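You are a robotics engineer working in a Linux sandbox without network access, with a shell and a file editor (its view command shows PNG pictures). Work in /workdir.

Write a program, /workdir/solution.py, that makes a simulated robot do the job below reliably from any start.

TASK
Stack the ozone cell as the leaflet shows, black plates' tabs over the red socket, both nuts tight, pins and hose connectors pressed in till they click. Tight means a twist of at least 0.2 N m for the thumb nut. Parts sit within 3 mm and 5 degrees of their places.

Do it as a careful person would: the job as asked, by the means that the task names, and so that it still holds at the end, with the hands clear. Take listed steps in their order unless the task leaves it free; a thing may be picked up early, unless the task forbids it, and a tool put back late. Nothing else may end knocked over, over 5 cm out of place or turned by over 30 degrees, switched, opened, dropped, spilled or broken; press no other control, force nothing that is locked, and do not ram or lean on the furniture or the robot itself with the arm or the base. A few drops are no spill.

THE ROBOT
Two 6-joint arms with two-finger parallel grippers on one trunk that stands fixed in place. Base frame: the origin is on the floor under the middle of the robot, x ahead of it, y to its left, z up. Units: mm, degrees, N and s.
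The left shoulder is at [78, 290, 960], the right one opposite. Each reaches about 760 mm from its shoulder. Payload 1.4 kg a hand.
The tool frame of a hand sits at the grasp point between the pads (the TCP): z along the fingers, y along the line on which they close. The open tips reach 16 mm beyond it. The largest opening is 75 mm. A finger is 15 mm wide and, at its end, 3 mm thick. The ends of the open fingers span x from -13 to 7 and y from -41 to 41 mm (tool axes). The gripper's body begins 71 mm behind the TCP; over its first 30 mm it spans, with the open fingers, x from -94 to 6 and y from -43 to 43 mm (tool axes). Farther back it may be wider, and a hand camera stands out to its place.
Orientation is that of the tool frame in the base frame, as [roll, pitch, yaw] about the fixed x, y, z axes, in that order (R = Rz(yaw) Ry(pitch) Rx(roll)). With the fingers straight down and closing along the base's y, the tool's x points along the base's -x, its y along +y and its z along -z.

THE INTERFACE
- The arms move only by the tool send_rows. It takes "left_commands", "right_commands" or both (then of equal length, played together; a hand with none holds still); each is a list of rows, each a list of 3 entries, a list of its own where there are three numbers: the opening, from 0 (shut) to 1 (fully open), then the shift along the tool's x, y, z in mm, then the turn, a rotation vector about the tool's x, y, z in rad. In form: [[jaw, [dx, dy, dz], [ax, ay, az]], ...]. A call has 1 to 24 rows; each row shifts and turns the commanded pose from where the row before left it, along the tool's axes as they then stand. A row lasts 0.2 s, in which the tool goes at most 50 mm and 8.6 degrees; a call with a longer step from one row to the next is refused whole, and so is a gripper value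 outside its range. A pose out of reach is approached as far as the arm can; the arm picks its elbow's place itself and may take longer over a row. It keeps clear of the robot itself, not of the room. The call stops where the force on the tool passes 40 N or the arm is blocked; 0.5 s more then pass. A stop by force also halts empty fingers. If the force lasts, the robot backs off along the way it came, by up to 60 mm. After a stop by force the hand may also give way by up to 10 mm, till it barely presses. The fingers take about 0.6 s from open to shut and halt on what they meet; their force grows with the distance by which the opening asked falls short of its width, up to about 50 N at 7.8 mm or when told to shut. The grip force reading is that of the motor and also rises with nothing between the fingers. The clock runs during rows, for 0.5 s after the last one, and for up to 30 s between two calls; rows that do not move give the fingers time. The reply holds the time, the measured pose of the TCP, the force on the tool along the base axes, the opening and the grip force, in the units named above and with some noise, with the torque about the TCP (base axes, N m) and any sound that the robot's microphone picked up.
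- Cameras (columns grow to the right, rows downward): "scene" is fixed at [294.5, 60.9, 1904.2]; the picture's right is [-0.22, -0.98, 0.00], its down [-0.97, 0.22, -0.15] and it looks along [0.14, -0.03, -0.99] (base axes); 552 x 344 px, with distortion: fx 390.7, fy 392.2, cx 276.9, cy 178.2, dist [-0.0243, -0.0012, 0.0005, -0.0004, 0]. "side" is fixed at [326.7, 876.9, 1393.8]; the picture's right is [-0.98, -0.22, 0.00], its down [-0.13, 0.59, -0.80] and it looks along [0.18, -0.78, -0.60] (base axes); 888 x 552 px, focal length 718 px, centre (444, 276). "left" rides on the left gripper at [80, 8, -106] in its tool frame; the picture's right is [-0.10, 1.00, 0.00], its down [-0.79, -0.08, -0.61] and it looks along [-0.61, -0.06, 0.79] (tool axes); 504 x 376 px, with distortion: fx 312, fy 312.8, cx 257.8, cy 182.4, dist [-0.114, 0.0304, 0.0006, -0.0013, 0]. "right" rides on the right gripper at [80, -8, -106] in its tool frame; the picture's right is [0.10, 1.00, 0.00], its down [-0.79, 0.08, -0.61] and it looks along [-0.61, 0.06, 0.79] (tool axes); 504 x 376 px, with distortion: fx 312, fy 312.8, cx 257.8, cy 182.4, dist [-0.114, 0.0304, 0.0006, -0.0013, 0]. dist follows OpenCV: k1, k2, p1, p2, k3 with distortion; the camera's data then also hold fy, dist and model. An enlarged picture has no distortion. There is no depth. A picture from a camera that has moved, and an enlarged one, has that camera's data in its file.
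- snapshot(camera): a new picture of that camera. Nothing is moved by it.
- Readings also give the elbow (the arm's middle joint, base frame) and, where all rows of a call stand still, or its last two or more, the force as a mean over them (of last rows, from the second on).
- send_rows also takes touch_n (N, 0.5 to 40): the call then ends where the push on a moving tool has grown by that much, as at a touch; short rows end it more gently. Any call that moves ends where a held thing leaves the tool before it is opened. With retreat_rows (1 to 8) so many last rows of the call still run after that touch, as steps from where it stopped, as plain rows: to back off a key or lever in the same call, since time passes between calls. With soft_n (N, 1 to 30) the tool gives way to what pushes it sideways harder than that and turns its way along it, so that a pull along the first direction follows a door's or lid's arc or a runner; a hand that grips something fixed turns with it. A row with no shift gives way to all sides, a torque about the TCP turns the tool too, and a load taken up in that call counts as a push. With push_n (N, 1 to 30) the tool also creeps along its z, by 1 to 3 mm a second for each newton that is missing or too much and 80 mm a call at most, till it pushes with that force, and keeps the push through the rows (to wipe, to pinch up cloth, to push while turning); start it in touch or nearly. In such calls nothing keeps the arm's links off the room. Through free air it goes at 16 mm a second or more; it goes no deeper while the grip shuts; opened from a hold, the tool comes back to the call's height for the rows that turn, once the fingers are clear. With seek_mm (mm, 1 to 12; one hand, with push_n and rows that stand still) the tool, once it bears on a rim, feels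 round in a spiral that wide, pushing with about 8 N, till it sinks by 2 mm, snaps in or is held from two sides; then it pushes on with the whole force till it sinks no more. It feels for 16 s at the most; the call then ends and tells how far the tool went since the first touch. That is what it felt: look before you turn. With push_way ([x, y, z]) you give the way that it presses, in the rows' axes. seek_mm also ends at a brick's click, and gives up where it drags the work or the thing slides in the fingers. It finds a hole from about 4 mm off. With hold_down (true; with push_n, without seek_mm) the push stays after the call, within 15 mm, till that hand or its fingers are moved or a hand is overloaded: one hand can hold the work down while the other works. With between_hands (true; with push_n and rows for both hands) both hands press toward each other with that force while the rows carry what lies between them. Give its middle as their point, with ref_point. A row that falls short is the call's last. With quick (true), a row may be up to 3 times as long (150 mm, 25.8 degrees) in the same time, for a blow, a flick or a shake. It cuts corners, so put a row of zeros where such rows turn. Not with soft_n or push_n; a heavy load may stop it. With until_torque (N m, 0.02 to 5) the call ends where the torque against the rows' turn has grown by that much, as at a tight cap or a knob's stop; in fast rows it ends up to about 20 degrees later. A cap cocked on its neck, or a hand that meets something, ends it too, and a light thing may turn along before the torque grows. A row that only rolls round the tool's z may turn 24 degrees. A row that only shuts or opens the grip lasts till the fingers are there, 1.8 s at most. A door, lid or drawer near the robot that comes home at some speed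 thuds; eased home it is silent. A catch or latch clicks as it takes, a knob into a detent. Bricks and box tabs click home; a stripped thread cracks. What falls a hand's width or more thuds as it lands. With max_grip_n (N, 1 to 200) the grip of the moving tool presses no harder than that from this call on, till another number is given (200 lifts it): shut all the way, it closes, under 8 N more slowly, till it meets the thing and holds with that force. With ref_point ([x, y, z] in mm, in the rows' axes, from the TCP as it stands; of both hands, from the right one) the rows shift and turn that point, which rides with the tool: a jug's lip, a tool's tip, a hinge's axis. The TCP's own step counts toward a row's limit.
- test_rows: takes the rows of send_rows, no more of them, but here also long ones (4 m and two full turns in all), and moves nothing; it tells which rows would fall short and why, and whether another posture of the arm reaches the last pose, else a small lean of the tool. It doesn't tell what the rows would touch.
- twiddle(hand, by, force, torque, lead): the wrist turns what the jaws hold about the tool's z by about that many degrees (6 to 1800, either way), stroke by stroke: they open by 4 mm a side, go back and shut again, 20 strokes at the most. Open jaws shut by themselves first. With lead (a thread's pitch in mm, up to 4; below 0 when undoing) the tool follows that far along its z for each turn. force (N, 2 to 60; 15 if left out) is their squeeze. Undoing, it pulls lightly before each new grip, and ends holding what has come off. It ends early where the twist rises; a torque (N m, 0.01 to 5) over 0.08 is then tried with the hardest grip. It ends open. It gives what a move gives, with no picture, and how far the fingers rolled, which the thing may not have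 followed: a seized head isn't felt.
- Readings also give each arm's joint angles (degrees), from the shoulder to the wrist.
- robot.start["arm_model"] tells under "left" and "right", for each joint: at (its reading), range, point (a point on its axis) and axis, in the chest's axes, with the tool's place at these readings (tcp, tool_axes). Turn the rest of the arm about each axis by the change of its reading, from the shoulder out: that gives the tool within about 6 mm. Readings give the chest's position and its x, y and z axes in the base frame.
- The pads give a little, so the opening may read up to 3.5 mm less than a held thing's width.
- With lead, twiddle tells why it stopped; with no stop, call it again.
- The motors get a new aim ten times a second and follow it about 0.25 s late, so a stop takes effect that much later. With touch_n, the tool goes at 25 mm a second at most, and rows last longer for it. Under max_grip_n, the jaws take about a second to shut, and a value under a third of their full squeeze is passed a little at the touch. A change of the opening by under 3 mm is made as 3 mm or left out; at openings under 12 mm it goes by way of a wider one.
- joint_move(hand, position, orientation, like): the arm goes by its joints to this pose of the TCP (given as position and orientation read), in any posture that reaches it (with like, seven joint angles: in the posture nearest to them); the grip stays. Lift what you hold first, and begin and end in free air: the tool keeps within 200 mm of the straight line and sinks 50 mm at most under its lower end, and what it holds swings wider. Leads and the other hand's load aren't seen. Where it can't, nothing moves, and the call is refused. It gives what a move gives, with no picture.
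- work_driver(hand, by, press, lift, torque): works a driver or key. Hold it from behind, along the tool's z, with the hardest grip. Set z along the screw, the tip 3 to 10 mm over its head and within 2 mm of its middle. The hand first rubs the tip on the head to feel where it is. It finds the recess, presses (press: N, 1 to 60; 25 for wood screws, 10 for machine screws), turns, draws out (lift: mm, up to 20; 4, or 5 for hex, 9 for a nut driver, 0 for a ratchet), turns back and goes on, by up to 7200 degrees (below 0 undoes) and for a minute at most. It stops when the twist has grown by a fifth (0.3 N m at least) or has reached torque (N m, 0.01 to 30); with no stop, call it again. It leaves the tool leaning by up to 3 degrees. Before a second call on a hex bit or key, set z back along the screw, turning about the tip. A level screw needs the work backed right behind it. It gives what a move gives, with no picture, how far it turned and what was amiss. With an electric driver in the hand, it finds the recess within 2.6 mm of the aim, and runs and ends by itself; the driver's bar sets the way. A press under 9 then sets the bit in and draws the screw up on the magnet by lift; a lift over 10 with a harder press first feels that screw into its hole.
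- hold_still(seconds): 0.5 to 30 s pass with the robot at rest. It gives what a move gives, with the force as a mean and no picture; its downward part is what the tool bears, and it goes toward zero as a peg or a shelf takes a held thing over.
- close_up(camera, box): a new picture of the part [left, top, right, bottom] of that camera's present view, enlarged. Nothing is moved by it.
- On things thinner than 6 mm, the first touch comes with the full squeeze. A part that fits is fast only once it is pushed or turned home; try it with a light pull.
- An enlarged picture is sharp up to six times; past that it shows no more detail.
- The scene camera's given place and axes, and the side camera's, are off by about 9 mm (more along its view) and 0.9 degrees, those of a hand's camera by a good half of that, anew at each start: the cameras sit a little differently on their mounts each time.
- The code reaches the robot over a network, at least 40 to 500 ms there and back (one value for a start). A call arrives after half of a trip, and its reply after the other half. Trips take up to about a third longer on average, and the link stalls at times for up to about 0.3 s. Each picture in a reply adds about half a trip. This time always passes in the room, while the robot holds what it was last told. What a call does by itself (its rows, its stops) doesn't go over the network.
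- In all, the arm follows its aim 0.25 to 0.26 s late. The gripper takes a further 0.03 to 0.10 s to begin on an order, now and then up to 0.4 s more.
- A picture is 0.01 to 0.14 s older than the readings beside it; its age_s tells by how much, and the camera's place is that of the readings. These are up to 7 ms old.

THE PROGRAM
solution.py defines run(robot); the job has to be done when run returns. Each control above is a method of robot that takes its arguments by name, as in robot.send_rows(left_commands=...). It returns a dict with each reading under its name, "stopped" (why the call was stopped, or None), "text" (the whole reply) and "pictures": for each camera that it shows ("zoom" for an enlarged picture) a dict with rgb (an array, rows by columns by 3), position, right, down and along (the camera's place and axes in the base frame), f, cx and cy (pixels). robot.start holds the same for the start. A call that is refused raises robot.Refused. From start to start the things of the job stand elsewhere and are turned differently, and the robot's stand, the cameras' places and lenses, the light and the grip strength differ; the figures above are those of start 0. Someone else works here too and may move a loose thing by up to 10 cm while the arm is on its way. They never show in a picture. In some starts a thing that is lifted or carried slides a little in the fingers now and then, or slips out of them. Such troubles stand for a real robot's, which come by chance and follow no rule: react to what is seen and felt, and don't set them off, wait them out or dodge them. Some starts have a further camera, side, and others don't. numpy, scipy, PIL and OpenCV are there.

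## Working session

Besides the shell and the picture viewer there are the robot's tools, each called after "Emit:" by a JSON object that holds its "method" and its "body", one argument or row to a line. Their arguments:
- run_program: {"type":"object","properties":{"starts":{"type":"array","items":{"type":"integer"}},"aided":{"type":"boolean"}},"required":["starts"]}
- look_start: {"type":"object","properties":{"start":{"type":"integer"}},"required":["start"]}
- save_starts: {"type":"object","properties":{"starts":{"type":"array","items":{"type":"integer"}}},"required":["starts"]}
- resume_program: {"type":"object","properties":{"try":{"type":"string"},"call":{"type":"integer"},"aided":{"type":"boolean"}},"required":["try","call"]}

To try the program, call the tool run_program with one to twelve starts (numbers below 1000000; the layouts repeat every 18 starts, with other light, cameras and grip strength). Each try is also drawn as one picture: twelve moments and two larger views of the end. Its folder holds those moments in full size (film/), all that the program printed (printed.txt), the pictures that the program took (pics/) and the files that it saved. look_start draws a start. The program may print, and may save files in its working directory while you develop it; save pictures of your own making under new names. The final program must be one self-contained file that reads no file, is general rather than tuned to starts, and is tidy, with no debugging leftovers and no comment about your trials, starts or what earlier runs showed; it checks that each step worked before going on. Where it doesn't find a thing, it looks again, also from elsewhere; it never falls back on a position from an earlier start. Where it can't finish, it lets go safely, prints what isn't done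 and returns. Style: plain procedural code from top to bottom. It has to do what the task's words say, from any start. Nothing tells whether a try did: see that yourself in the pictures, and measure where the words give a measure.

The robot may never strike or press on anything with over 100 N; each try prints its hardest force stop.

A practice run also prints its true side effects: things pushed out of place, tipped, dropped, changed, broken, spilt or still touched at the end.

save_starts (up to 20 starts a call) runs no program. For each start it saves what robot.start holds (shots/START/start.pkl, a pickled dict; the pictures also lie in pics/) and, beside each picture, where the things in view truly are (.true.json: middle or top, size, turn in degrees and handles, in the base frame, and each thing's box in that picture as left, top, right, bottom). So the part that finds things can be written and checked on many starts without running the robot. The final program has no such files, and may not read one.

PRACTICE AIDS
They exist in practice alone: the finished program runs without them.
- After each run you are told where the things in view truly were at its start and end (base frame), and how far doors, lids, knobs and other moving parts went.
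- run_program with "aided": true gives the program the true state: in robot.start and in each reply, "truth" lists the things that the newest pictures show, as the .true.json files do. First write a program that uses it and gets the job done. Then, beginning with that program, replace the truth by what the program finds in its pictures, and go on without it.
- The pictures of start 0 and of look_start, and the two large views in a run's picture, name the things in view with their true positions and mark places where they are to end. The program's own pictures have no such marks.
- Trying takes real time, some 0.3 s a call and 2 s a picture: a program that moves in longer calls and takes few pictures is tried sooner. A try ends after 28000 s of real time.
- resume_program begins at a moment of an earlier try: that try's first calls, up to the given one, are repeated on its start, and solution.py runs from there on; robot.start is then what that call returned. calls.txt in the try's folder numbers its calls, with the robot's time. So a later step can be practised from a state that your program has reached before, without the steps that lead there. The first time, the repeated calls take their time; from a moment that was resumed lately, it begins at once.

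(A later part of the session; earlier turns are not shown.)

```bash
cd /workdir; cat src/55_survey*; cat dev/m3.py; diff -r tmp/src_047 src
```

```text
# ---------------------------------------------------------------- finding things with the overhead camera

NEEDED = {'base': 1, 'gasket': 5, 'black plate': 2, 'grey plate': 2, 'end plate': 1, 'bush': 2, 'nut': 2,
          'red pin': 1, 'black pin': 1, 'connector': 2}
FURNITURE = {'rack': 2, 'small rack': 1, 'holder': 1}
CELL, CORNER, CELLS = 1.5, np.array([-80.0, -800.0]), (680, 1160)
MAP_Z = 757.0
# How far the folded arms are swung aside for a look from above; each way leaves another patch hidden.
SWINGS = (110, 15, 135, 70)


def level_grid(z, every=1):
    x, y = np.mgrid[:CELLS[0]:every, :CELLS[1]:every] * CELL + CORNER[:, None, None]
    return np.stack([x, y, np.full(x.shape, z)], -1)


def largest_hull(mask, narrowest):
    mask = cv2.morphologyEx(mask.astype(np.uint8), cv2.MORPH_OPEN, np.ones((narrowest, narrowest)))
    _, labels, stats, _ = cv2.connectedComponentsWithStats(mask)
    largest = (labels == 1 + stats[1:, 4].argmax()).astype(np.uint8)
    return cv2.fillConvexPoly(largest, cv2.convexHull(cv2.findNonZero(largest)), 1) > 0


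def mat_colour(colours):
    """The mat is the bluest of the large surfaces ahead of the robot."""
    colours = colours[colours[:, 1] > 0.6 * np.median(colours[:, 1])]
    tint = colours[:, 2] ** 2 / colours[:, 0] / colours[:, 1]
    return np.median(colours[tint > np.percentile(tint, 70)], axis=0)


def like_mat(colour):
    return (np.abs(np.log(colour[..., :2] / colour[..., 2:])) < [0.17, 0.13]).all(-1)


def overhead_tiles():
    """Enlarged overhead pictures that together show the table as far as the arms reach."""
    wide = call_camera('snapshot', camera='scene')
    P = level_grid(TABLE, 6)
    uv = pixels(wide, apply(inv(camera_of(wide)[0]), P))
    colour = sample(cv2.GaussianBlur(wide['rgb'], (0, 0), 1), uv) + 4.0
    near = np.minimum(*[norm(P[..., :2] - shoulder(h)[:2], axis=-1) for h in SIDE]) < 770
    S['mat colour'] = mat_colour(colour[near & (P[..., 0] > 200)])
    colour /= S['mat colour']
    mat = largest_hull(like_mat(colour) & (colour[..., 1] > 0.4), 3)
    U, whole = uv[mat & near], np.array(wide['rgb'].shape[1::-1])
    low, high = np.maximum(U.min(0) - 5, 0), np.minimum(U.max(0) + 5, whole)
    size = whole * 1.25 * wide['f'] / (wide['position'][2] - TABLE)
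    count = np.ceil((high - low - 0.15 * size) / (0.85 * size)).astype(int).clip(1)
    corners = [np.maximum([u, v], 0) for u in np.linspace(low[0], high[0] - size[0], count[0])
               for v in np.linspace(low[1], high[1] - size[1], count[1])]
    return [call_camera('close_up', camera='scene', box=[int(v) for v in np.r_[c, np.minimum(c + size, whole)]])
            for c in corners if ((U > c) & (U < c + size)).all(1).sum() > 30]


def inset(pic, P):
    """Pixels of points in a picture, and how far they lie inside its border."""
    uv = pixels(pic, apply(inv(camera_of(pic)[0]), P))
    return uv, np.minimum(uv, np.array(pic['rgb'].shape[1::-1]) - 1 - uv).min(-1)


def known_mat():
    corners = cells_of(apply(base_pose(), np.pad(S['mat'], ((0, 0), (0, 1)))))
    return cv2.fillConvexPoly(np.zeros(CELLS, np.uint8), corners.round().astype(np.int32), 1) > 0


def table_map(tiles):
    """The tiles as one picture of the table from straight above, with the mat's colour as one; and where the mat is."""
    P = level_grid(MAP_Z)
    total, weight = np.zeros(P.shape), np.zeros(CELLS)
    for pic in tiles:
        uv, inside = inset(pic, P)
        part = inside.clip(0, 20) * sample(pic['free'], uv)
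        total += part[..., None] * sample(pic['rgb'], uv)
        weight += part
    image = total / np.maximum(weight, 1e-6)[..., None] + 4
    image /= np.median(image[(weight > 0) & like_mat(image / S['mat colour'])], axis=0)
    mat = (known_mat() if 'hand' in tiles[0] else largest_hull(like_mat(image) & (weight > 0), 7)) & (weight > 0)
    image[~mat] = 1
    return image.astype(np.float32), mat


def cells_of(P):
    """Column and row in the map at which points show."""
    eye = S['eye']
    P = eye + (P - eye) * ((MAP_Z - eye[2]) / (P[..., 2:] - eye[2]))
    return ((P[..., :2] - CORNER) / CELL)[..., ::-1]


def place_of(cell, z):
    P = np.r_[np.array(cell[::-1]) * CELL + CORNER, MAP_Z]
    return S['eye'] + (P - S['eye']) * (z - S['eye'][2]) / (MAP_Z - S['eye'][2])


def colour_at(image, T, points):
    return np.median(sample(image, cells_of(apply(T, points))[None])[0], axis=0).clip(1e-3)


def paint(mask, T, x0, x1, y0, y1, value=1):
    corners = cells_of(apply(T, [[x0, y0, 0], [x1, y0, 0], [x1, y1, 0], [x0, y1, 0]]))
    cv2.fillConvexPoly(mask, corners.round().astype(np.int32), value)


def strips(image):
    """Places and turns of all outlines as large as a gasket or plate."""
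    shade = cv2.GaussianBlur(np.log(image), (0, 0), 0.8)
    gx, gy = (cv2.Sobel(shade, cv2.CV_32F, *d, scale=1 / 8) for d in ((1, 0), (0, 1)))
    xx, xy, yy = (gx * gx).sum(2), (gx * gy).sum(2), (gy * gy).sum(2)
    best, turn = np.zeros(CELLS, np.float32), np.zeros(CELLS)
    for a in rad(np.arange(0, 180, 3)):
        u, v = np.array([np.sin(a), np.cos(a)]), np.array([np.cos(a), -np.sin(a)])
        across, along = (np.sqrt(np.abs(xx * n[0] ** 2 + 2 * xy * n[0] * n[1] + yy * n[1] ** 2)) for n in (v, u))
        sides = []
        for edge, way, out, half, off in ((across - along, u, v, 72, 26), (along - across, v, u, 24, 75)):
            kernel = np.zeros((101, 101), np.float32)
            cv2.line(kernel, *[tuple(int(c) for c in (50 + k * way * half / CELL).round()) for k in (-1, 1)], 1)
            edge = cv2.dilate(edge.clip(0) / (edge.clip(0) + 0.04), np.ones((2, 2))).astype(np.float32)
            run_of_edge = cv2.filter2D(edge, -1, kernel / kernel.sum())
            sides += [cv2.warpAffine(run_of_edge, np.c_[np.eye(2), k * out * off / CELL - 0.5], CELLS[::-1])
                      for k in (-1, 1)]
        score = np.abs(sides[0] * sides[1]) ** 0.5 * np.abs(sides[2] * sides[3]) ** 0.25
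        turn[score > best] = a
        best = np.maximum(best, score)
    found = []
    while len(found) < 25 and best.max() > 0.25:
        row, column = np.unravel_index(best.argmax(), CELLS)
        found.append(((column, row), turn[row, column]))
        paint(best, pose(rz(turn[row, column]), place_of((column, row), MAP_Z)), -60, 60, -20, 20, 0)
    return found


def kind_of_strip(image, cell, turn):
    """What such an outline is, by its colours, and its pose; None where it is none of the parts."""
    T = pose(rz(turn), place_of(cell, MAP_Z))
    rim = [[x, y, 0] for x in (-66, -50, -24, 0, 24, 50, 66) for y in (-20, 20)]
    body = colour_at(image, T, rim)
    if np.median(np.abs(np.log(sample(image, cells_of(apply(T, rim))[None])[0] / body + 1e-6))) > 0.08:
        return None
    if body[0] > 1.85 * body[1]:
        return 'gasket', T
    if not 1.03 < body[0] / body[2] < 1.65:
        return None
    if all(colour_at(image, T, circle(x, 0, 6, 0, 3)[0]).mean() < 0.78 * body.mean() for x in (-PORT_X, PORT_X)):
        return 'end plate', pose(rz(turn), place_of(cell, TABLE + 12) - UP * 12)
    tab = [[x, y, 0] for x in (80, 85, 90, 104) for y in (-8, 8)]
    unlike = [np.abs(np.log(colour_at(image, T @ pose(rz(k)), tab) / body)).max() for k in (0, np.pi)]
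    if min(unlike) < 0.2:
        return 'black plate' if body[1] < 0.75 else 'grey plate', T @ pose(rz(np.pi * np.argmin(unlike)))
    ways = [pose(rz(turn + k), place_of(cell, TABLE + FEET + BED_Z) - UP * BED_Z) for k in (0, np.pi)]
    sockets = [colour_at(image, B, circle(SOCKET_X, 0, 6.5, SOCKET_Z, 3)[0]) for B in ways]
    redness = [c[0] / c[1] for c in sockets]
    return ('base', ways[int(np.argmax(redness))]) if max(redness) > 1.6 and body[1] > 1.1 else None


def round_about(image, cell, radius):
    return sample(image, cell + circle(0, 0, 1, 0, 0.5)[0][None, :, :2] * radius / CELL)[0]


def stands_out(shade, cell, radius):
    """By how much a round patch exceeds what lies round it, on most sides."""
    return float(np.percentile(round_about(shade, cell, radius - 3) - round_about(shade, cell, radius + 5), 35))


def holes(shade):
    """Middles of all small dark spots."""
    depth = np.min([cv2.warpAffine(shade, np.c_[np.eye(2), heading(a)[:2] * 5.7 / CELL], CELLS[::-1])
                    for a in np.arange(8) * np.pi / 4], axis=0) - shade
    depth[:20] = depth[-20:] = depth[:, :20] = depth[:, -20:] = 0
    return np.argwhere((depth > 0.2) & (depth == cv2.dilate(depth, np.ones((9, 9)))))[:, ::-1]


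def blobs(mask, narrowest):
    """Middle, turn, length and breadth (mm) of each patch that is at least so narrow."""
    disc = cv2.getStructuringElement(cv2.MORPH_ELLIPSE, (int(narrowest / CELL) | 1,) * 2)
    mask = cv2.morphologyEx(mask.astype(np.uint8), cv2.MORPH_OPEN, disc)
    found = []
    for contour in cv2.findContours(mask, cv2.RETR_EXTERNAL, cv2.CHAIN_APPROX_NONE)[0]:
        middle, (a, b), angle = cv2.minAreaRect(contour)
        found.append((middle, rad(90 - angle if a > b else -angle), (max(a, b) + 1) * CELL, (min(a, b) + 1) * CELL))
    return found


def filled(mask, gap):
    disc = cv2.getStructuringElement(cv2.MORPH_ELLIPSE, (int(gap / CELL) | 1,) * 2)
    return cv2.morphologyEx(mask.astype(np.uint8), cv2.MORPH_CLOSE, disc)


def find_large(image, taken):
    """The base, the flat parts, the racks and the pins' holder; marks where they lie."""
    red, green, blue = image.transpose(2, 0, 1)
    wood = ((red > 1.65 * blue) & (red > 1.15 * green)).astype(np.uint8)
    found = []
    for kind, T in filter(None, (kind_of_strip(image, *strip) for strip in strips(image))):
        if all(norm((T - U)[:2, 3]) > 45 for _, U in found):
            found.append((kind, T))
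            paint(taken, T, *((-122, 122, -52, 52) if kind == 'base' else (-77, 77, -28, 28)))
            paint(taken, T, 0, 111 if kind in ('black plate', 'grey plate') else 0, -14, 14)
    plain_wood = wood * (red < 1.8 * green)
    wood[cv2.dilate(taken, np.ones((3, 3))) > 0] = 0
    for i, (kind, T) in enumerate(found):
        if kind in FLAT[:3]:
            beside = np.zeros(CELLS, np.uint8)
            paint(beside, T, -60, 60, -42, 42)
            if (plain_wood * beside).sum() * CELL ** 2 > 350:
                paint(wood, T, -59, 59, -37, 37)
            else:
                found[i] = kind, pose(T[:3, :3], place_of(cells_of(T[:3, 3]), TABLE))
    wood = filled(wood, 13)
    for middle, turn, length, breadth in blobs(wood, 100):
        if 270 < length < 360 and breadth < 150:
            found.append(('rack', pose(rz(turn + np.pi / 2), place_of(middle, MAP_Z) - UP * 17)))
            paint(wood, raised(found[-1][1], 17), -68, 68, -170, 170, 0)
    for middle, turn, length, breadth in blobs(wood, 31):
        if 150 < length < 245 and breadth < 90:
            found.append(('holder', pose(rz(turn), place_of(middle, TABLE + 25) - UP * 25)))
            paint(taken, raised(found[-1][1], 25), -102, 102, -26, 26)
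        elif 100 < length < 140 and 50 < breadth < 95:
            found.append(('small rack', pose(rz(turn), place_of(middle, MAP_Z) - UP * 17)))
    return found


def floor_under(cell, large, rise):
    """Height of what a point rests on that shows in this cell and lies so high over its support."""
    tops = [TABLE]
    for kind, T in large:
        for _, low, high, _ in (s for s in SHAPE[kind] if s[0] == 'box'):
            p = apply(inv(T), place_of(cell, T[2, 3] + high[2] + rise))[:2]
            if (p > low[:2] + 1).all() and (p < high[:2] - 1).all():
                tops.append(T[2, 3] + high[2])
    return max(tops)


def laid(kind, cell, way, large, shown=99):
    """The pose of a lying pin or connector whose middle shows in this cell, as it rests on what is under it.

    Only so much of its length is shown; the rest is hidden under something.
    """
    rods = [s for s in SHAPE[kind] if s[0] == 'rod']
    half = rods[-1][5] / 2
    along = np.arange(1, 2 * half, 2.0)
    radii = [max(s[3] for s in rods if s[4] <= d <= s[5]) for d in along]
    out = np.clip(along - half, 3 - shown / 2, shown / 2 - 3)
    lowest = np.array([r + floor_under(cell + d * way[1::-1] / CELL, large, r) for d, r in zip(out, radii)])
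    slopes = np.tan(rad(np.arange(-30, 31)))
    heights = (lowest - np.outer(slopes, along - half)).max(1)
    axis = unit(way + UP * slopes[heights.argmin()])
    return pose(rz(np.arctan2(way[1], way[0])) @ ry(np.arccos(axis[2])), place_of(cell, heights.min()) - half * axis)


def shaft_of(image, cell):
    """How clearly a pin's shaft runs from a handle that shows in this cell, and the way from its tip to the handle."""
    ways = [heading(a) for a in rad(np.arange(0, 360, 3))]
    lines = np.array([[cell + (np.outer(np.arange(-66, -15, 3), way) + np.cross(UP, way) * aside)[:, 1::-1] / CELL
                       for aside in (0, -6, 6)] for way in ways])
    shade = np.log(sample(image, lines.reshape(len(ways), -1, 2)) + 0.05).reshape(*lines.shape[:3], 3)
    contrast = np.percentile(norm(shade[:, 1:] - shade[:, :1], axis=-1).min(1), 25, axis=1)
    return contrast.max(), ways[contrast.argmax()]


def find_small(image, taken, large):
    """Connectors, pins, nuts and bushes, the likeliest first."""
    red, green, blue = cv2.GaussianBlur(image, (0, 0), 0.7).transpose(2, 0, 1)
    found = []
    bright_blue = filled(blue > 1.6 * red, 5)
    for middle, turn, length, breadth in blobs(bright_blue, 5):
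        if 30 < length < 60 and 11 < breadth < 25:
            ways = [laid('connector', middle, heading(a), large, length) for a in (turn, turn + np.pi)]
            barb = [[0, y, z] for y in np.arange(-9, 9.1) for z in np.arange(34.0, 45)]
            bulk = [sample(bright_blue * 100, cells_of(apply(T, barb))[None]).mean() for T in ways]
            found.append((length / 47, 'connector', ways[int(np.argmax(bulk))]))
    for kind, mask, shade in (('red pin', red > 2.1 * green, np.log(red / green)),
                              ('black pin', (green < 0.7) & (red < 1.7 * blue), -np.log(green))):
        for H in (T for k, T in large if k == 'holder'):
            heads = apply(H, [[x, y, 77] for x in np.arange(-105, 106, 1.5) for y in np.arange(-18, 19, 1.5)])
            scores = [stands_out(shade, c, 8) * mask[int(c[1]), int(c[0])] for c in cells_of(heads)]
            found.append((max(scores), kind, pose(p=heads[np.argmax(scores)] - UP * 71)))
        if things(kind, state='lost'):
            for middle, _, length, breadth in blobs(filled(mask, 5), 9):
                if 17 < length < 34 and 11 < breadth < 23:
                    clarity, way = shaft_of(image, np.array(middle))
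                    found.append((clarity, kind, laid(kind, middle - 29 * way[1::-1] / CELL, way, large)))
    for cell in holes(np.log(image.mean(2))):
        rim, clear = round_about(image, cell, 6.2), like_mat(round_about(image, cell, 19)).mean()
        colour, hole = np.median(rim, axis=0), image[cell[1], cell[0]].mean()
        if taken[cell[1], cell[0]] or clear < 0.35 or np.log(rim / colour).std(0).max() > 0.3:
            continue
        if colour[1] > 1.35 * colour[2] and colour[0] < 1.8 * colour[1]:
            top = place_of(cell, floor_under(cell, large, 16) + 16)
            found.append((stands_out(np.log(green / blue), cell, 13), 'nut', pose(p=top - UP * 16)))
        elif 1.04 < colour[0] / colour[2] < 1.6 and hole < 0.7 * colour.mean():
            top = place_of(cell, floor_under(cell, large, 10) + 10)
            found.append((stands_out(np.log(red / blue / green), cell, 9), 'bush', pose(p=top - UP * 10)))
    return [(kind, T) for score, kind, T in sorted(found, key=lambda f: -f[0]) if score > 0.15]


def outline_on(B, mask):
    """The outline of the largest patch of a mask on the table, in the axes B."""
    corners = cv2.convexHull(cv2.findNonZero(largest_hull(mask, 1).astype(np.uint8)))[:, 0]
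    return apply(inv(B), [place_of(cell, TABLE) for cell in corners])


def easel_outline(image, taken, B):
    """Outline of the leaflet's easel in the base's axes: what is large, no mat and behind the base."""
    behind = np.zeros(CELLS, np.uint8)
    paint(behind, B, -500, 500, -700, -150)
    mask = cv2.morphologyEx(filled(~like_mat(image), 12) * behind * (taken == 0), cv2.MORPH_OPEN, np.ones((31, 31)))
    if not mask.any():
        return np.array([[-250, -200, 0], [250, -200, 0], [250, -500, 0], [-250, -500, 0]])
    return outline_on(B, mask)


def end_for_end(T):
    return T @ pose(rx(np.pi), (0, 0, 47.5))


def middle_of(kind, T):
    return apply(T, [0, 0, {'connector': 23, 'red pin': 41, 'black pin': 41}.get(kind, 0)])


def refined(tiles, kind, T):
    """Fit a find's shape in the tile that shows it best: share of edges, tile, pose in that camera, information."""
    pic = max(tiles, key=lambda tile: inset(tile, middle_of(kind, T))[1])
    back = inv(camera_of(pic)[0])
    if kind not in FLAT + ('base', 'bush', 'nut'):
        return 1.0, pic, back @ T, np.diag(1 / np.square([1.5, 1.5, 1.5, 0.04, 0.04, 0.02]))
    prior = [3, 3, 0.5, 0.005, 0.005, 0.03]
    U, share, _, H = fit(pic, SHAPE[kind], back @ T, prior, spans=(3, 2, 1.5, 1.5))
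    return share, pic, U, H + np.diag(0.3 / np.square(prior))


def over_cell(p, bases):
    return any((np.abs(apply(inv(B), p))[:2] < [110, 30]).all() for B in bases)


def take_up(tiles, wanted):
    """Of the wanted kinds, take up what is new in these tiles, and what is no longer where it was."""
    S['eye'] = camera_of(tiles[0])[0][:3, 3]
    (image, mat), taken = table_map(tiles), np.zeros(CELLS, np.uint8)
    found = find_large(image, taken)
    built = [t['T'] for t in things('base')]
    found = [(kind, T) for kind, T in found if not over_cell(T[:3, 3], built)]
    furniture = things('base', 'rack', 'small rack') + things('holder') * ('hand' in tiles[0])
    found += find_small(image, taken, found + [(t['kind'], t['T']) for t in furniture])
    rated = sorted([(*refined(tiles, kind, T), T, kind) for kind, T in found], key=lambda r: -r[0])
    for kind, count in wanted.items():
        known = [t for t in THINGS if t['kind'] == kind and t['state'] in ('loose', 'lost')]
        used, new = [], []
        for share, pic, U, H, T, _ in (r for r in rated if r[-1] == kind):
            p = middle_of(kind, T)
            if share < 0.35 or over_cell(p, built) or any(norm(p - other) < 15 for other in used):
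                continue
            used.append(p)
            same = [t for t in known if t['state'] == 'loose' and norm((middle_of(kind, t['T']) - p)[:2]) < 12]
            if same:
                known = [t for t in known if t is not same[0]]
            else:
                new.append((pic, U, H, T))
        for pic, U, H, T in new[:len(known) + count - len(things(kind))]:
            if len(things(kind)) < count:
                thing = add_thing(kind, T, 1)
            else:
                far = [norm((t['T'] - T)[:2, 3]) + 500 * (t['state'] != 'lost') for t in known]
                thing = known.pop(int(np.argmin(far)))
            set_pose(thing, T, 40, 10, np.r_[6, rad([8, 8])] if kind == 'connector' else RESTING)
            thing.update(state='loose', doubtful=kind == 'connector' or 'easel' in S)
            absorb(pic, thing, U, H / 4)
    if things('base') and 'easel' not in S:
        S['easel'] = easel_outline(image, taken, base_pose())
        S['mat'] = outline_on(base_pose(), mat)[:, :2].astype(np.float32)


def survey(swing):
    """Look at the whole table with the overhead camera."""
    for hand in SIDE:
        park(hand, swing)
    take_up(overhead_tiles(), dict(NEEDED, **FURNITURE))


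def search_mat(kind):
    """Go over the mat with the hand cameras till a loose part of this kind is found."""
    back = inv(base_pose())
    grid = [np.array([x, y, TABLE]) for y in range(800, -801, -160) for x in range(-40, 761, 160)]
    for target in (p for p in grid if cv2.pointPolygonTest(S['mat'], tuple(apply(back, p)[:2]), True) > -30):
        hand = min(SIDE, key=lambda h: reach_to(h, target))
        for view in viewpoints(hand, target, 300)[:1]:
            use(hand)
            jaws(hand, 75)
            travel(hand, joints_for(hand, view))
            pic = photo(hand)
            observe_all(pic)
            S['mat colour'] = mat_colour(pic['rgb'][pic['free'] > 0] + 4.0)
            take_up([dict(pic, screens=[])], {kind: NEEDED[kind]})
            dbg('sweep', kind, hand, target, [t['T'][:3, 3] for t in things(kind, state='loose')], pic=pic)
            if any(inspect(thing) for thing in things(kind, state='loose')):
                return
D["limit"]=900; D["real"]=1000
@guarded
def run(robot):
    begin(robot); attempt(look_round); checkpoint('start')
    dbg({k:len(things(k))-n for k,n in dict(NEEDED,**FURNITURE).items() if len(things(k))!=n})
    for kind in (['connector','nut','black pin'] if len(things('connector'))<2 else ['bush','red pin','end plate','grey plate']):
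        was=[t['T'][:3,3] for t in things(kind)]
        for t in things(kind): t['state']='lost'
        search_mat(kind)
        dbg('RESULT',kind,was,[t['T'][:3,3] for t in things(kind,state='loose')],'real %.0f'%(time.time()-D['t0']))
diff -r tmp/src_047/55_survey.py src/55_survey.py
56c56
<     """Pixels of points in an overhead picture, and how far they lie inside its border."""
---
>     """Pixels of points in a picture, and how far they lie inside its border."""
60a61,65
> def known_mat():
>     corners = cells_of(apply(base_pose(), np.pad(S['mat'], ((0, 0), (0, 1)))))
>     return cv2.fillConvexPoly(np.zeros(CELLS, np.uint8), corners.round().astype(np.int32), 1) > 0
> 
> 
67,68c72,74
<         total += inside.clip(0, 20)[..., None] * sample(pic['rgb'], uv)
<         weight += inside.clip(0, 20)
---
>         part = inside.clip(0, 20) * sample(pic['free'], uv)
>         total += part[..., None] * sample(pic['rgb'], uv)
>         weight += part
71c77
<     mat = largest_hull(like_mat(image) & (weight > 0), 7) & (weight > 0)
---
>     mat = (known_mat() if 'hand' in tiles[0] else largest_hull(like_mat(image) & (weight > 0), 7)) & (weight > 0)
89c95
<     return np.median(sample(image, cells_of(apply(T, points))[None])[0], axis=0)
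---
>     return np.median(sample(image, cells_of(apply(T, points))[None])[0], axis=0).clip(1e-3)
328,332c334,335
< def survey(swing):
<     """Look at the whole table from above; take up what is new, and what is no longer where it was."""
<     for hand in SIDE:
<         park(hand, swing)
<     tiles = overhead_tiles()
---
> def take_up(tiles, wanted):
>     """Of the wanted kinds, take up what is new in these tiles, and what is no longer where it was."""
338c341,342
<     found += find_small(image, taken, found + [(t['kind'], t['T']) for t in things('base', 'rack', 'small rack')])
---
>     furniture = things('base', 'rack', 'small rack') + things('holder') * ('hand' in tiles[0])
>     found += find_small(image, taken, found + [(t['kind'], t['T']) for t in furniture])
340c344
<     for kind, count in dict(NEEDED, **FURNITURE).items():
---
>     for kind, count in wanted.items():
364a369,394
> 
> 
> def survey(swing):
>     """Look at the whole table with the overhead camera."""
>     for hand in SIDE:
>         park(hand, swing)
>     take_up(overhead_tiles(), dict(NEEDED, **FURNITURE))
> 
> 
> def search_mat(kind):
>     """Go over the mat with the hand cameras till a loose part of this kind is found."""
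>     back = inv(base_pose())
>     grid = [np.array([x, y, TABLE]) for y in range(800, -801, -160) for x in range(-40, 761, 160)]
>     for target in (p for p in grid if cv2.pointPolygonTest(S['mat'], tuple(apply(back, p)[:2]), True) > -30):
>         hand = min(SIDE, key=lambda h: reach_to(h, target))
>         for view in viewpoints(hand, target, 300)[:1]:
>             use(hand)
>             jaws(hand, 75)
>             travel(hand, joints_for(hand, view))
>             pic = photo(hand)
>             observe_all(pic)
>             S['mat colour'] = mat_colour(pic['rgb'][pic['free'] > 0] + 4.0)
>             take_up([dict(pic, screens=[])], {kind: NEEDED[kind]})
>             dbg('sweep', kind, hand, target, [t['T'][:3, 3] for t in things(kind, state='loose')], pic=pic)
>             if any(inspect(thing) for thing in things(kind, state='loose')):
>                 return
diff -r tmp/src_047/70_handling.py src/70_handling.py
87a88,89
>         # The overhead camera may be farther off than usual, and with it all that it has shown.
>         S['P'] += 2 * S['P'][:, :6] @ np.linalg.solve(S['P'][:6, :6], S['P'][:6])
diff -r tmp/src_047/80_job.py src/80_job.py
93a94,95
>         if S['ease'] and not things(kind, state='loose'):
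>             search_mat(kind)
```

```bash
cd /workdir; grep -B1 -A25 "EXC" runs/050_start109/printed.txt | cut -c1-400 | head -60; grep -n "def inspect" -A45 src/*.py; grep -n "def viewpoints" -A30 src/*.py
```

```text
EXC
src/70_handling.py:163:def inspect(thing, place=None):
src/70_handling.py-164-    """Look closely at a part to see just how it lies, which may be in its place; False where it is not found."""
src/70_handling.py-165-    kind, target = thing['kind'], middle_of(thing['kind'], thing['T'])
src/70_handling.py-166-    thing['doubtful'] = False
src/70_handling.py-167-    hands = sorted(SIDE, key=lambda hand: reach_to(hand, target))
src/70_handling.py-168-    views = [(hand, T) for hand in hands for T in viewpoints(hand, target, 200)[:1]]
src/70_handling.py-169-    if not views:
src/70_handling.py-170-        return True
src/70_handling.py-171-    hand, view = views[0]
src/70_handling.py-172-    use(hand)
src/70_handling.py-173-    jaws(hand, 75)
src/70_handling.py-174-    travel(hand, joints_for(hand, view))
src/70_handling.py-175-    pic = photo(hand)
src/70_handling.py-176-    observe_all(pic, but=thing)
src/70_handling.py-177-    if kind not in FLAT:
src/70_handling.py-178-        pic = photo(hand, target, 130)
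src/70_handling.py-179-    before, ways = thing['T'], ways_of_lying(kind, thing['T'])
src/70_handling.py-180-    if kind == 'connector':
src/70_handling.py-181-        ways += [(T, ASLANT) for T in connector_poses(pic, thing)]
src/70_handling.py-182-    off = np.inf if place is None else norm((place[:3, 3] - target)[:2])
src/70_handling.py-183-    if off < 25 and kind in FLAT:
src/70_handling.py-184-        ways = ways_of_hanging(place)
src/70_handling.py-185-    if off < 60:
src/70_handling.py-186-        ways.append((place, RESTING if kind in (*FLAT, 'bush') else ASLANT))
src/70_handling.py-187-    fits = []
src/70_handling.py-188-    for T, resting in ways:
src/70_handling.py-189-        set_pose(thing, T, 8, 9, resting)
src/70_handling.py-190-        share, seen, H = locate(pic, thing)
src/70_handling.py-191-        fits.append((share - 0.06 * (resting is ASLANT), share, T, resting, seen, H))
src/70_handling.py-192-    _, share, T, resting, seen, H = max(fits, key=lambda f: f[0])
src/70_handling.py-193-    set_pose(thing, T, 8, 9, resting)
src/70_handling.py-194-    if share > least_share(thing):
src/70_handling.py-195-        absorb(pic, thing, seen, H / 2)
src/70_handling.py-196-    else:
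src/70_handling.py-197-        thing.update(T=before, state='lost')
src/70_handling.py-198-    dbg('inspect', kind, [f[0] for f in fits], thing['T'][:3, 3], thing['T'][:3, 2], pic=pic)
src/70_handling.py-199-    return thing['state'] != 'lost'
src/70_handling.py-200-
src/70_handling.py-201-
src/70_handling.py-202-def slips_of(thing):
src/70_handling.py-203-    """Ways in which a part may have slid or turned between the fingers."""
src/70_handling.py-204-    slides = [pose(p=ry(a) @ [r, 0, 0]) for r in (3, 7) for a in np.arange(6) * np.pi / 3]
src/70_handling.py-205-    if thing['kind'] in PINS:
src/70_handling.py-206-        return [pose(p=thing['grip'][:3, 2] * r) for r in (3, -3, 7, -7)]
src/70_handling.py-207-    rolls = [pose(rx(rad(a))) for a in (-12, 12) if thing['kind'] == 'gasket']
src/70_handling.py-208-    both = [slide @ pose(ry(rad(a))) for a in (-5, 5) for slide in slides if thing['kind'] in FLAT]
src/70_handling.py:48:def viewpoints(hand, target, distance=230):
src/70_handling.py-49-    """Tool poses from which the hand's camera has the target in full view, the easiest first."""
src/70_handling.py-50-    maps, way = height_maps(), bearing(hand, target)
src/70_handling.py-51-    sight = ARM[hand]['mount'][:3, :3] @ unit(np.array([0, -0.15, 1]))
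src/70_handling.py-52-    Ts = []
src/70_handling.py-53-    for lean in range(0, 61, 15):
src/70_handling.py-54-        for roll in range(-90, 91, 30):
src/70_handling.py-55-            R = downward(way + rad(roll), rad(lean), way)
src/70_handling.py-56-            if (R @ sight)[2] < -0.55:
src/70_handling.py-57-                Ts.append(pose(R, target - R @ (ARM[hand]['mount'][:3, 3] + sight * distance)))
src/70_handling.py-58-    Ts = np.array(Ts)
src/70_handling.py-59-    cost = strain(hand, Ts) + 40 * (Ts[:, :3, :3] @ sight)[:, 2]
src/70_handling.py-60-    cost[headroom(maps, Ts, *hand_points(hand, 75))[1] < 25] = np.inf
src/70_handling.py-61-    return [Ts[i] for i in np.argsort(cost) if np.isfinite(cost[i])]
src/70_handling.py-62-
src/70_handling.py-63-
src/70_handling.py-64-def learn_arm(hand):
src/70_handling.py-65-    """Look at the rack and the base from several sides, which tells how the arm truly lies."""
src/70_handling.py-66-    use(hand)
src/70_handling.py-67-    jaws(hand, 75)
src/70_handling.py-68-    base = things('base')[0]['T']
src/70_handling.py-69-    rack = min(things('rack'), key=lambda r: reach_to(hand, r['T'][:3, 3]))['T']
src/70_handling.py-70-    targets = [apply(rack, [0, 0, 17]), apply(rack, [0, 0, 17]), apply(base, [0, 0, 30]), apply(base, [0, 0, 30])]
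src/70_handling.py-71-    before = S['x'].copy(), S['P'].copy(), [t['T'] for t in THINGS]
src/70_handling.py-72-    S['lessons'] = S.get('lessons', 0) + 1
src/70_handling.py-73-    found, last = [], None
src/70_handling.py-74-    for k, target in enumerate(targets[::-1] if S['lessons'] > 2 else targets):
src/70_handling.py-75-        views = viewpoints(hand, target, 230 if found else 280)[:8]
src/70_handling.py-76-        if not views:
src/70_handling.py-77-            continue
src/70_handling.py-78-        last = views[0] if k % 2 == 0 or last is None else min(views, key=lambda T: T[:3, 0] @ last[:3, 0])
```

```bash
cd /workdir; cat src/80_job.py
```

```text
# ---------------------------------------------------------------- the job

STEPS = ([(kind, 0) for kind in ['gasket', 'black plate', 'gasket', 'grey plate'] * 2 + ['gasket', 'end plate']]
         + [('bush', 1), ('bush', -1), ('nut', 1), ('nut', -1), ('red pin', 1), ('black pin', -1),
            ('connector', 1), ('connector', -1)])


def level_for(step):
    return BED_Z + sum(THICK.get(kind, 0) for kind, _ in STEPS[:step])


def goal_for(kind, step):
    """Where the next part of this kind is to go, from this step on."""
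    step = min((k for k in range(len(STEPS)) if STEPS[k][0] == kind), key=lambda k: (k < step, k))
    return goal_of(*STEPS[step], level_for(step))


def neighbours(thing):
    """The loose parts round a thing, the nearest first."""
    parts = [(norm(middle_of(t['kind'], t['T']) - middle_of(thing['kind'], thing['T'])), t)
             for t in things(*FLAT, *PLUGS, 'nut', 'bush', state='loose') if t is not thing]
    return [t for distance, t in sorted(parts, key=lambda p: p[0]) if distance < 150]


def heights_over(other, thing):
    """How high those points of another part are that lie over or under a flat part."""
    x, y, z = apply(inv(thing['T']) @ other['T'], points_of(other['shape'], 4)).T
    return z[(np.abs(x) < 75) & (np.abs(y) < 26) & (thing['kind'] in FLAT)]


def move_aside(other, thing, step):
    cost, move = plan(other, goal_for(other['kind'], step), away=thing['T'][:3, 3])
    return cost, other, move


def first_move(thing, step):
    """Cost, part and move with which to begin on a part; what lies on it or in its way goes first."""
    near = neighbours(thing)
    for other in near:
        over = heights_over(other, thing)
        if len(over) and other['doubtful']:
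            return -1000.0, other, None
        if len(over) and over.min() > -1.5:
            return move_aside(other, thing, step)
    cost, move = best_move(thing, goal_for(thing['kind'], step))
    for other in near[:3] * bool(np.isinf(cost)):
        other['state'] = 'lost'
        cost, move = best_move(thing, goal_for(thing['kind'], step))
        other['state'] = 'loose'
        if np.isfinite(cost):
            aside = move_aside(other, thing, step)
            return (cost + aside[0], *aside[1:]) if np.isfinite(aside[0]) else (cost + 1000, thing, move)
    return cost, thing, move


def choose(step):
    """Which part to move next for a step, and how. One that lies in front of the next plate goes first."""
    kind = STEPS[step][0]
    following = [k for k, _ in STEPS[step + 1:] if k in FLAT[1:3]][:1] if kind in FLAT else []
    options = []
    for thing in things(kind, state='loose'):
        cost, moved, move = first_move(thing, step)
        in_front = any(norm((t['T'] - thing['T'])[:2, 3]) < 100 for t in things(*following, state='loose'))
        options.append((cost - 400 * in_front - 500 * (thing is S.get('in work')), thing, moved, move))
    if not options or np.isinf(min(o[0] for o in options)):
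        raise Trouble(f'no {kind} can be reached')
    _, S['in work'], moved, move = min(options, key=lambda o: o[0])
    return moved, move


def carry_out(thing, move):
    dbg('move', thing['kind'], thing['T'][:3, 3], move=(thing, move))
    thing['failed'].append(move)
    if 'hook' in move:
        drag(thing, move)
    elif take(thing, move):
        lift(move['hand'])
        if not move['final']:
            lay_down(move)
        else:
            (plug_in if thing['kind'] in PLUGS else onto_the_thread if thing['kind'] == 'nut' else over_the_studs)(move)
    thing['failed'].pop()


def bring(step):
    """Bring a part to its place, by way of other places where one grip does not do."""
    kind = STEPS[step][0]
    for _ in range(9):
        place = goal_for(kind, step)['T']
        for thing in [t for t in things(kind, state='loose') if t['doubtful']]:
            if inspect(thing, place) and in_place(thing, place):
                thing['state'] = 'standing' if kind in PLUGS else 'set'
                return
        if S['ease'] and not things(kind, state='loose'):
            search_mat(kind)
        thing, move = choose(step)
        if thing['doubtful']:
            inspect(thing)
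            continue
        carry_out(thing, move)
        if thing['state'] != 'loose':
            return
    raise Trouble(f'the {kind} does not get to its place')


def shut_off(thing):
    """Whether a part could hardly be taken once the stack is built."""
    maps, grips = height_maps(thing, True), grips_for(thing['kind'])
    spots = [spot_at(shifted(thing['T'], base_pose()[:3, 1] * d), 12) for d in (-8, 8)]
    return any(all(np.isinf(rate(hand, thing['kind'], grips, spot, maps, True)[0]).all() for hand in SIDE)
               for spot in spots)


def fetch_from_behind():
    """Lay those parts elsewhere that the stack would shut off."""
    for thing in things('end plate', 'bush', 'nut', 'connector', state='loose'):
        if norm((thing['T'] - base_pose())[:2, 3]) < 260 and shut_off(thing):
            if thing['doubtful'] and not inspect(thing):
                continue
            cost, _, move = move_aside(thing, thing, 0)
            if np.isfinite(cost):
                carry_out(thing, move)


def do_step(step):
    """Do what is left of a step."""
    kind = STEPS[step][0]
    if len(things(kind, state='set') + things(kind, state='standing')) <= [k for k, _ in STEPS[:step]].count(kind):
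        bring(step)
    for nut in sorted(things('nut', state='set'), key=lambda t: -t['T'][2, 3]) * (kind == 'nut'):
        screw_down(nut)
    for plug in things(kind, state='standing'):
        press_home(plug, goal_for(kind, step))


def get_clear(hand):
    """Take a hand up from the work, and put down what it still holds."""
    arm = ARM[hand]
    thing = arm['held']
    if thing is not None and width(hand) < 0.7 * thing['across']:
        thing.update(T=tool(hand) @ thing['grip'], state='lost')
        arm['held'] = None
    elif thing is not None and thing['kind'] in PLUGS and (S['snapped'] or 'stands' in thing['move']):
        leave_plug(thing['move'])
    if arm['held'] is None and arm['jaw'] == 0 and width(hand) > 4:
        jaws(hand, width(hand) + 10)
    arm.update(trim=np.zeros(6), push=np.zeros(6), adrift=True)
    if not parked(hand):
        rise(hand, 60)
    if arm['held'] is not None:
        put_aside(hand)


def recover(count):
    """After a mishap: get the hands clear and look at everything again."""
    for hand in SIDE:
        for _ in range(3):
            try:
                get_clear(hand)
                break
            except MISHAPS as trouble:
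                print(f'Clearing the {hand} hand again:', trouble)
                dbg('TROUBLE clearing', trouble)
    survey(SWINGS[(count - 1) % len(SWINGS)])
    # What does not show from above is looked for from close by, where it was last.
    for thing in [t for t in THINGS if t['state'] == 'lost']:
        thing.update(T=min(thing['T'], settled(thing, thing['T']), key=lambda T: T[2, 3]), state='loose', doubtful=True)


def attempt(action, *arguments):
    """Do something, and start it anew after each mishap, a few times over and less choosy each time."""
    for count in range(6):
        S['ease'] = 0.7 * max(count - 1, 0)
        try:
            if count:
                recover(count)
            return action(*arguments)
        except MISHAPS as trouble:
            print('Trying again:', trouble)
            dbg('TROUBLE', trouble, '' if isinstance(trouble, Trouble) else traceback.format_exc()[-900:])
    raise Trouble('too many mishaps in a row')


def look_round():
    """Find the things from above, with the arms elsewhere as long as one is missing; then learn the arms' errors."""
    for swing in SWINGS:
        if any(len(things(kind)) < count for kind, count in dict(NEEDED, **FURNITURE).items()):
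            survey(swing)
    if not things('base') or not things('rack'):
        raise Trouble('the cell base and the racks are not found')
    for hand in SIDE:
        if not ARM[hand]['learnt']:
            learn_arm(hand)


def run(robot):
    begin(robot)
    done = 0
    try:
        attempt(look_round)
        attempt(fetch_from_behind)
        for step in range(len(STEPS)):
            S['snapped'] = False
            attempt(do_step, step)
            done += 1
    except Trouble as trouble:
        print(f'Stopped: {trouble}. Not done:', ', '.join(kind for kind, _ in STEPS[done:]))
    for hand in SIDE:
        try:
            get_clear(hand)
            park(hand)
        except MISHAPS as trouble:
            print(f'The {hand} hand is not clear:', trouble)
```

```bash
cd /workdir; tail -30 runs/050_start109/printed.txt | cut -c1-1200; grep -n EXC runs/050_start109/log.txt | wc -c; grep -n "def guarded" -A25 dev/*.py | head -50; grep -n "MISHAPS *=" src/*
```

```text
EXC
627
dev/debug.py:66:def guarded(f):
dev/debug.py-67-    def run(robot):
dev/debug.py-68-        try: f(robot)
dev/debug.py-69-        except Exception: dbg('EXC',traceback.format_exc()[-700:]); checkpoint('exc'); print('EXC')
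dev/debug.py-70-    return run
dev/debug.py-71-NAMES={'red pin':'red terminal pin','black pin':'black terminal pin','connector':'hose connector','nut':'thumb nut'}
dev/debug.py-72-def where(hand):
dev/debug.py-73-    B=base_pose(); T=inv(B)@tool(hand)@ARM[hand]['held']['grip']
dev/debug.py-74-    return '%s tilt%s F%s'%(T[:3,3],deg(T[:2,2]),np.array(S['reply'][hand+'_force'])@B[:3,:3])
dev/debug.py-75-def true_of(hand,thing=None):
dev/debug.py-76-    if not D.get('aided'): return ''
dev/debug.py-77-    thing=thing or ARM[hand]['held']; motion_of(thing); p=middle_of(thing['kind'],thing['T'])
dev/debug.py-78-    r=S['robot'].snapshot(camera=hand); D['calls']+=1
dev/debug.py-79-    c=[(norm(t['centre']-p),np.array(t['centre']),t['tilt']) for t in r.get('truth',[]) if t['name']==NAMES[thing['kind']]]
dev/debug.py-80-    if not c: return 'TRUE ?'
dev/debug.py-81-    d,c,tilt=min(c,key=lambda c:c[0]); return 'TRUE %s tilt %d err %s'%(c,tilt,p-c)
dev/debug.py-82-_passable=passable
dev/debug.py-83-def passable(hand,path):
dev/debug.py-84-    D['calls']+=1; ok=_passable(hand,path)
dev/debug.py-85-    if not ok: dbg('BODY',hand,deg(path[0]),deg(path[-1]))
dev/debug.py-86-    return ok
src/10_geometry.py:36:MISHAPS = (Trouble, ValueError, IndexError, cv2.error)
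```

```bash
cd /workdir; grep EXC runs/050_start109/log.txt; sed -n 1,40p src/50_seeing.py | head -5; grep -n "def photo" -A32 src/*.py
```

```text
52 EXC n search_mat(kind) ~~~~~~~~~~^^^^^^ File "solution.py", line 1448, in search_mat take_up([dict(pic, screens=[])], {kind: NEEDED[kind]}) ~~~~~~~^^^^^^^^^^^^^^^^^^^^^^^^^^^^^^^^^^^^^^^^^^^^^^^ File "solution.py", line 1399, in take_up found += find_small(image, taken, found + [(t['kind'], t['T']) for t in furniture]) ~~~~~~~~~~^^^^^^^^^^^^^^^^^^^^^^^^^^^^^^^^^^^^^^^^^^^^^^^^^^^^^^^^^^^^^^^^ File "solution.py", line 1331, in find_small scores = [stands_out(shade, c, 8) * mask[int(c[1]), int(c[0])] for c in cells_of(heads)] ~~~~^^^^^^^^^^^^^^^^^^^^^^ IndexError: index 680 is out of bounds for axis 0 with size 680
# ---------------------------------------------------------------- keeping track of arms, cameras and things

# One Kalman filter holds the error of the overhead camera, each arm's fixed joint offsets, the part
# of them that changes with posture, its shoulder's shift, and each thing's pose (in base axes).
FIXED_SD = rad([1, 1.2, 1.5, 4, 3, 4])
src/50_seeing.py:156:def photo(hand, centre=None, span=None):
src/50_seeing.py-157-    """A picture from a hand; with a centre, enlarged to about span mm round that point."""
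src/50_seeing.py-158-    arm = ARM[hand]
src/50_seeing.py-159-    if centre is None:
src/50_seeing.py-160-        pic = call_camera('snapshot', camera=hand)
src/50_seeing.py-161-    else:
src/50_seeing.py-162-        c = apply(inv(tool(hand) @ arm['mount']), centre)
src/50_seeing.py-163-        h, w = arm['lens']['rgb'].shape[:2]
src/50_seeing.py-164-        half = np.array([w, h]) / 2 * np.clip(span * arm['lens']['f'] / max(c[2], 30) / h, 0.25, 0.9)
src/50_seeing.py-165-        mid = np.clip(pixels(arm['lens'], c), half, [w, h] - half)
src/50_seeing.py-166-        pic = call_camera('close_up', camera=hand, box=[int(v) for v in np.r_[mid - half, mid + half]])
src/50_seeing.py-167-    pic.update(hand=hand, q=read_joints(hand))
src/50_seeing.py-168-    age(hand, pic['q'])
src/50_seeing.py-169-    back = inv(arm['mount'])
src/50_seeing.py-170-    for side in (-1, 1):
src/50_seeing.py-171-        for corners in OCCLUDERS:
src/50_seeing.py-172-            c = apply(back, finger(corners, side, width(hand)))
src/50_seeing.py-173-            c[:, 2] = np.maximum(c[:, 2], 15)
src/50_seeing.py-174-            hull = cv2.convexHull(pixels(pic, c).clip(-3000, 3000).round().astype(np.int32))
src/50_seeing.py-175-            cv2.fillConvexPoly(pic['free'], hull, 0)
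src/50_seeing.py-176-    body = pixels(pic, apply(back, [[x, y, z] for x, z in ((10, -66), (-95, -66), (10, -95)) for y in (-60, 0, 60)]))
src/50_seeing.py-177-    cv2.fillConvexPoly(pic['free'], cv2.convexHull(body.clip(-3000, 3000).round().astype(np.int32)), 0)
src/50_seeing.py-178-    pic['free'] = cv2.erode(pic['free'], np.ones((5, 5), np.uint8))
src/50_seeing.py-179-    return pic
src/50_seeing.py-180-
src/50_seeing.py-181-
src/50_seeing.py-182-def call_camera(name, **arguments):
src/50_seeing.py-183-    pictures = ask(name, **arguments)['pictures']
src/50_seeing.py-184-    return prepared(pictures['zoom' if name == 'close_up' else arguments['camera']])
src/50_seeing.py-185-
src/50_seeing.py-186-
src/50_seeing.py-187-def set_screens(pic, but):
src/50_seeing.py-188-    """Note which other things may hide edges in this picture."""
```

```bash
cd /workdir; grep -n "cells_of\|place_of\|S\['eye'\]\|floor_under\|laid(" src/*.py | grep -v 55_survey; grep -n "def sample" -A10 src/*.py; grep -n "inspect(" src/*.py; grep -n "def travel" -A40 src/*.py
```

```text
src/30_edges.py:20:def sample(image, uv):
src/30_edges.py-21-    uv = uv.astype(np.float32)
src/30_edges.py-22-    return cv2.remap(image, uv[..., 0], uv[..., 1], cv2.INTER_LINEAR)
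src/30_edges.py-23-
src/30_edges.py-24-
src/30_edges.py-25-def gradients(rgb, blur=0.8):
src/30_edges.py-26-    im = cv2.GaussianBlur(16 * np.sqrt(rgb.astype(np.float32) + 8), (0, 0), blur)
src/30_edges.py-27-    return cv2.Sobel(im, cv2.CV_32F, 1, 0, scale=1 / 8), cv2.Sobel(im, cv2.CV_32F, 0, 1, scale=1 / 8)
src/30_edges.py-28-
src/30_edges.py-29-
src/30_edges.py-30-def prepared(pic):
src/55_survey.py:393:            if any(inspect(thing) for thing in things(kind, state='loose')):
src/70_handling.py:163:def inspect(thing, place=None):
src/75_fitting.py:169:        elsewhere = inspect(thing, base_pose() @ place) and not in_place(thing, base_pose() @ place)
src/80_job.py:91:            if inspect(thing, place) and in_place(thing, place):
src/80_job.py:98:            inspect(thing)
src/80_job.py:118:            if thing['doubtful'] and not inspect(thing):
src/70_handling.py:3:def travel(hand, q):
src/70_handling.py-4-    """Go to these joints, rising to pass over everything, and swinging out round the robot's body."""
src/70_handling.py-5-    arm, maps = ARM[hand], height_maps()
src/70_handling.py-6-    if arm['adrift']:
src/70_handling.py-7-        aim_anew(hand)
src/70_handling.py-8-    P = hand_points(hand, width(hand))[0]
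src/70_handling.py-9-    if arm['held'] is not None:
src/70_handling.py-10-        P = np.r_[P, apply(arm['held']['grip'], points_of(arm['held']['shape']))]
src/70_handling.py-11-    heights = np.array([forward(hand, end)[2, 3] for end in (arm['q'], q)])
src/70_handling.py-12-    for swing in rad([0, 20, 40]):
src/70_handling.py-13-        for lift in (0, 20, 40, 60, 80, 100, 130, 160, 200, 250):
src/70_handling.py-14-            rises = np.maximum(heights.min() + lift - heights, 0)
src/70_handling.py-15-            up, over = risen(hand, arm['q'], rises[0]), risen(hand, q, rises[1])
src/70_handling.py-16-            share = np.linspace(0, 1, int(deg(np.abs(over - up).max() + 2 * swing) / 1.5) + 2)
src/70_handling.py-17-            way = up + np.outer(share, over - up)
src/70_handling.py-18-            way[:, 0] += SIDE[hand] * swing * np.sin(np.pi * share)
src/70_handling.py-19-            poses = np.array([true_pose(hand, step) for step in way])
src/70_handling.py-20-            if headroom(maps, poses, P, np.zeros(len(P), bool))[1].min() > 6:
src/70_handling.py-21-                break
src/70_handling.py-22-        if passable(hand, [*way[np.linspace(0, len(way) - 1, 20).astype(int)], q]):
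src/70_handling.py-23-            break
src/70_handling.py-24-    else:
src/70_handling.py-25-        raise Trouble(f'the {hand} arm finds no way past the body')
src/70_handling.py-26-    path = []
src/70_handling.py-27-    for a, b in ((arm['q'], up), (over, q)):
src/70_handling.py-28-        path.append([*np.linspace(a, b, int(norm((forward(hand, a) - forward(hand, b))[:3, 3]) / 22) + 2)[1:], b])
src/70_handling.py-29-    play(hand, path[0] + list(way[::4]) * bool(swing) + [over] + path[1] + [q])
src/70_handling.py-30-
src/70_handling.py-31-
src/70_handling.py-32-def park(hand, swing=75):
src/70_handling.py-33-    """Fold an arm away to its side."""
src/70_handling.py-34-    q = rad([swing * SIDE[hand], -5, 105, 80, 0, 0])
src/70_handling.py-35-    if np.abs(ARM[hand]['q'] - q).max() > 0.01:
src/70_handling.py-36-        travel(hand, q)
src/70_handling.py-37-
src/70_handling.py-38-
src/70_handling.py-39-def parked(hand):
src/70_handling.py-40-    return ARM[hand]['q'][0] * SIDE[hand] > rad(70)
src/70_handling.py-41-
src/70_handling.py-42-
src/70_handling.py-43-def use(hand):
```

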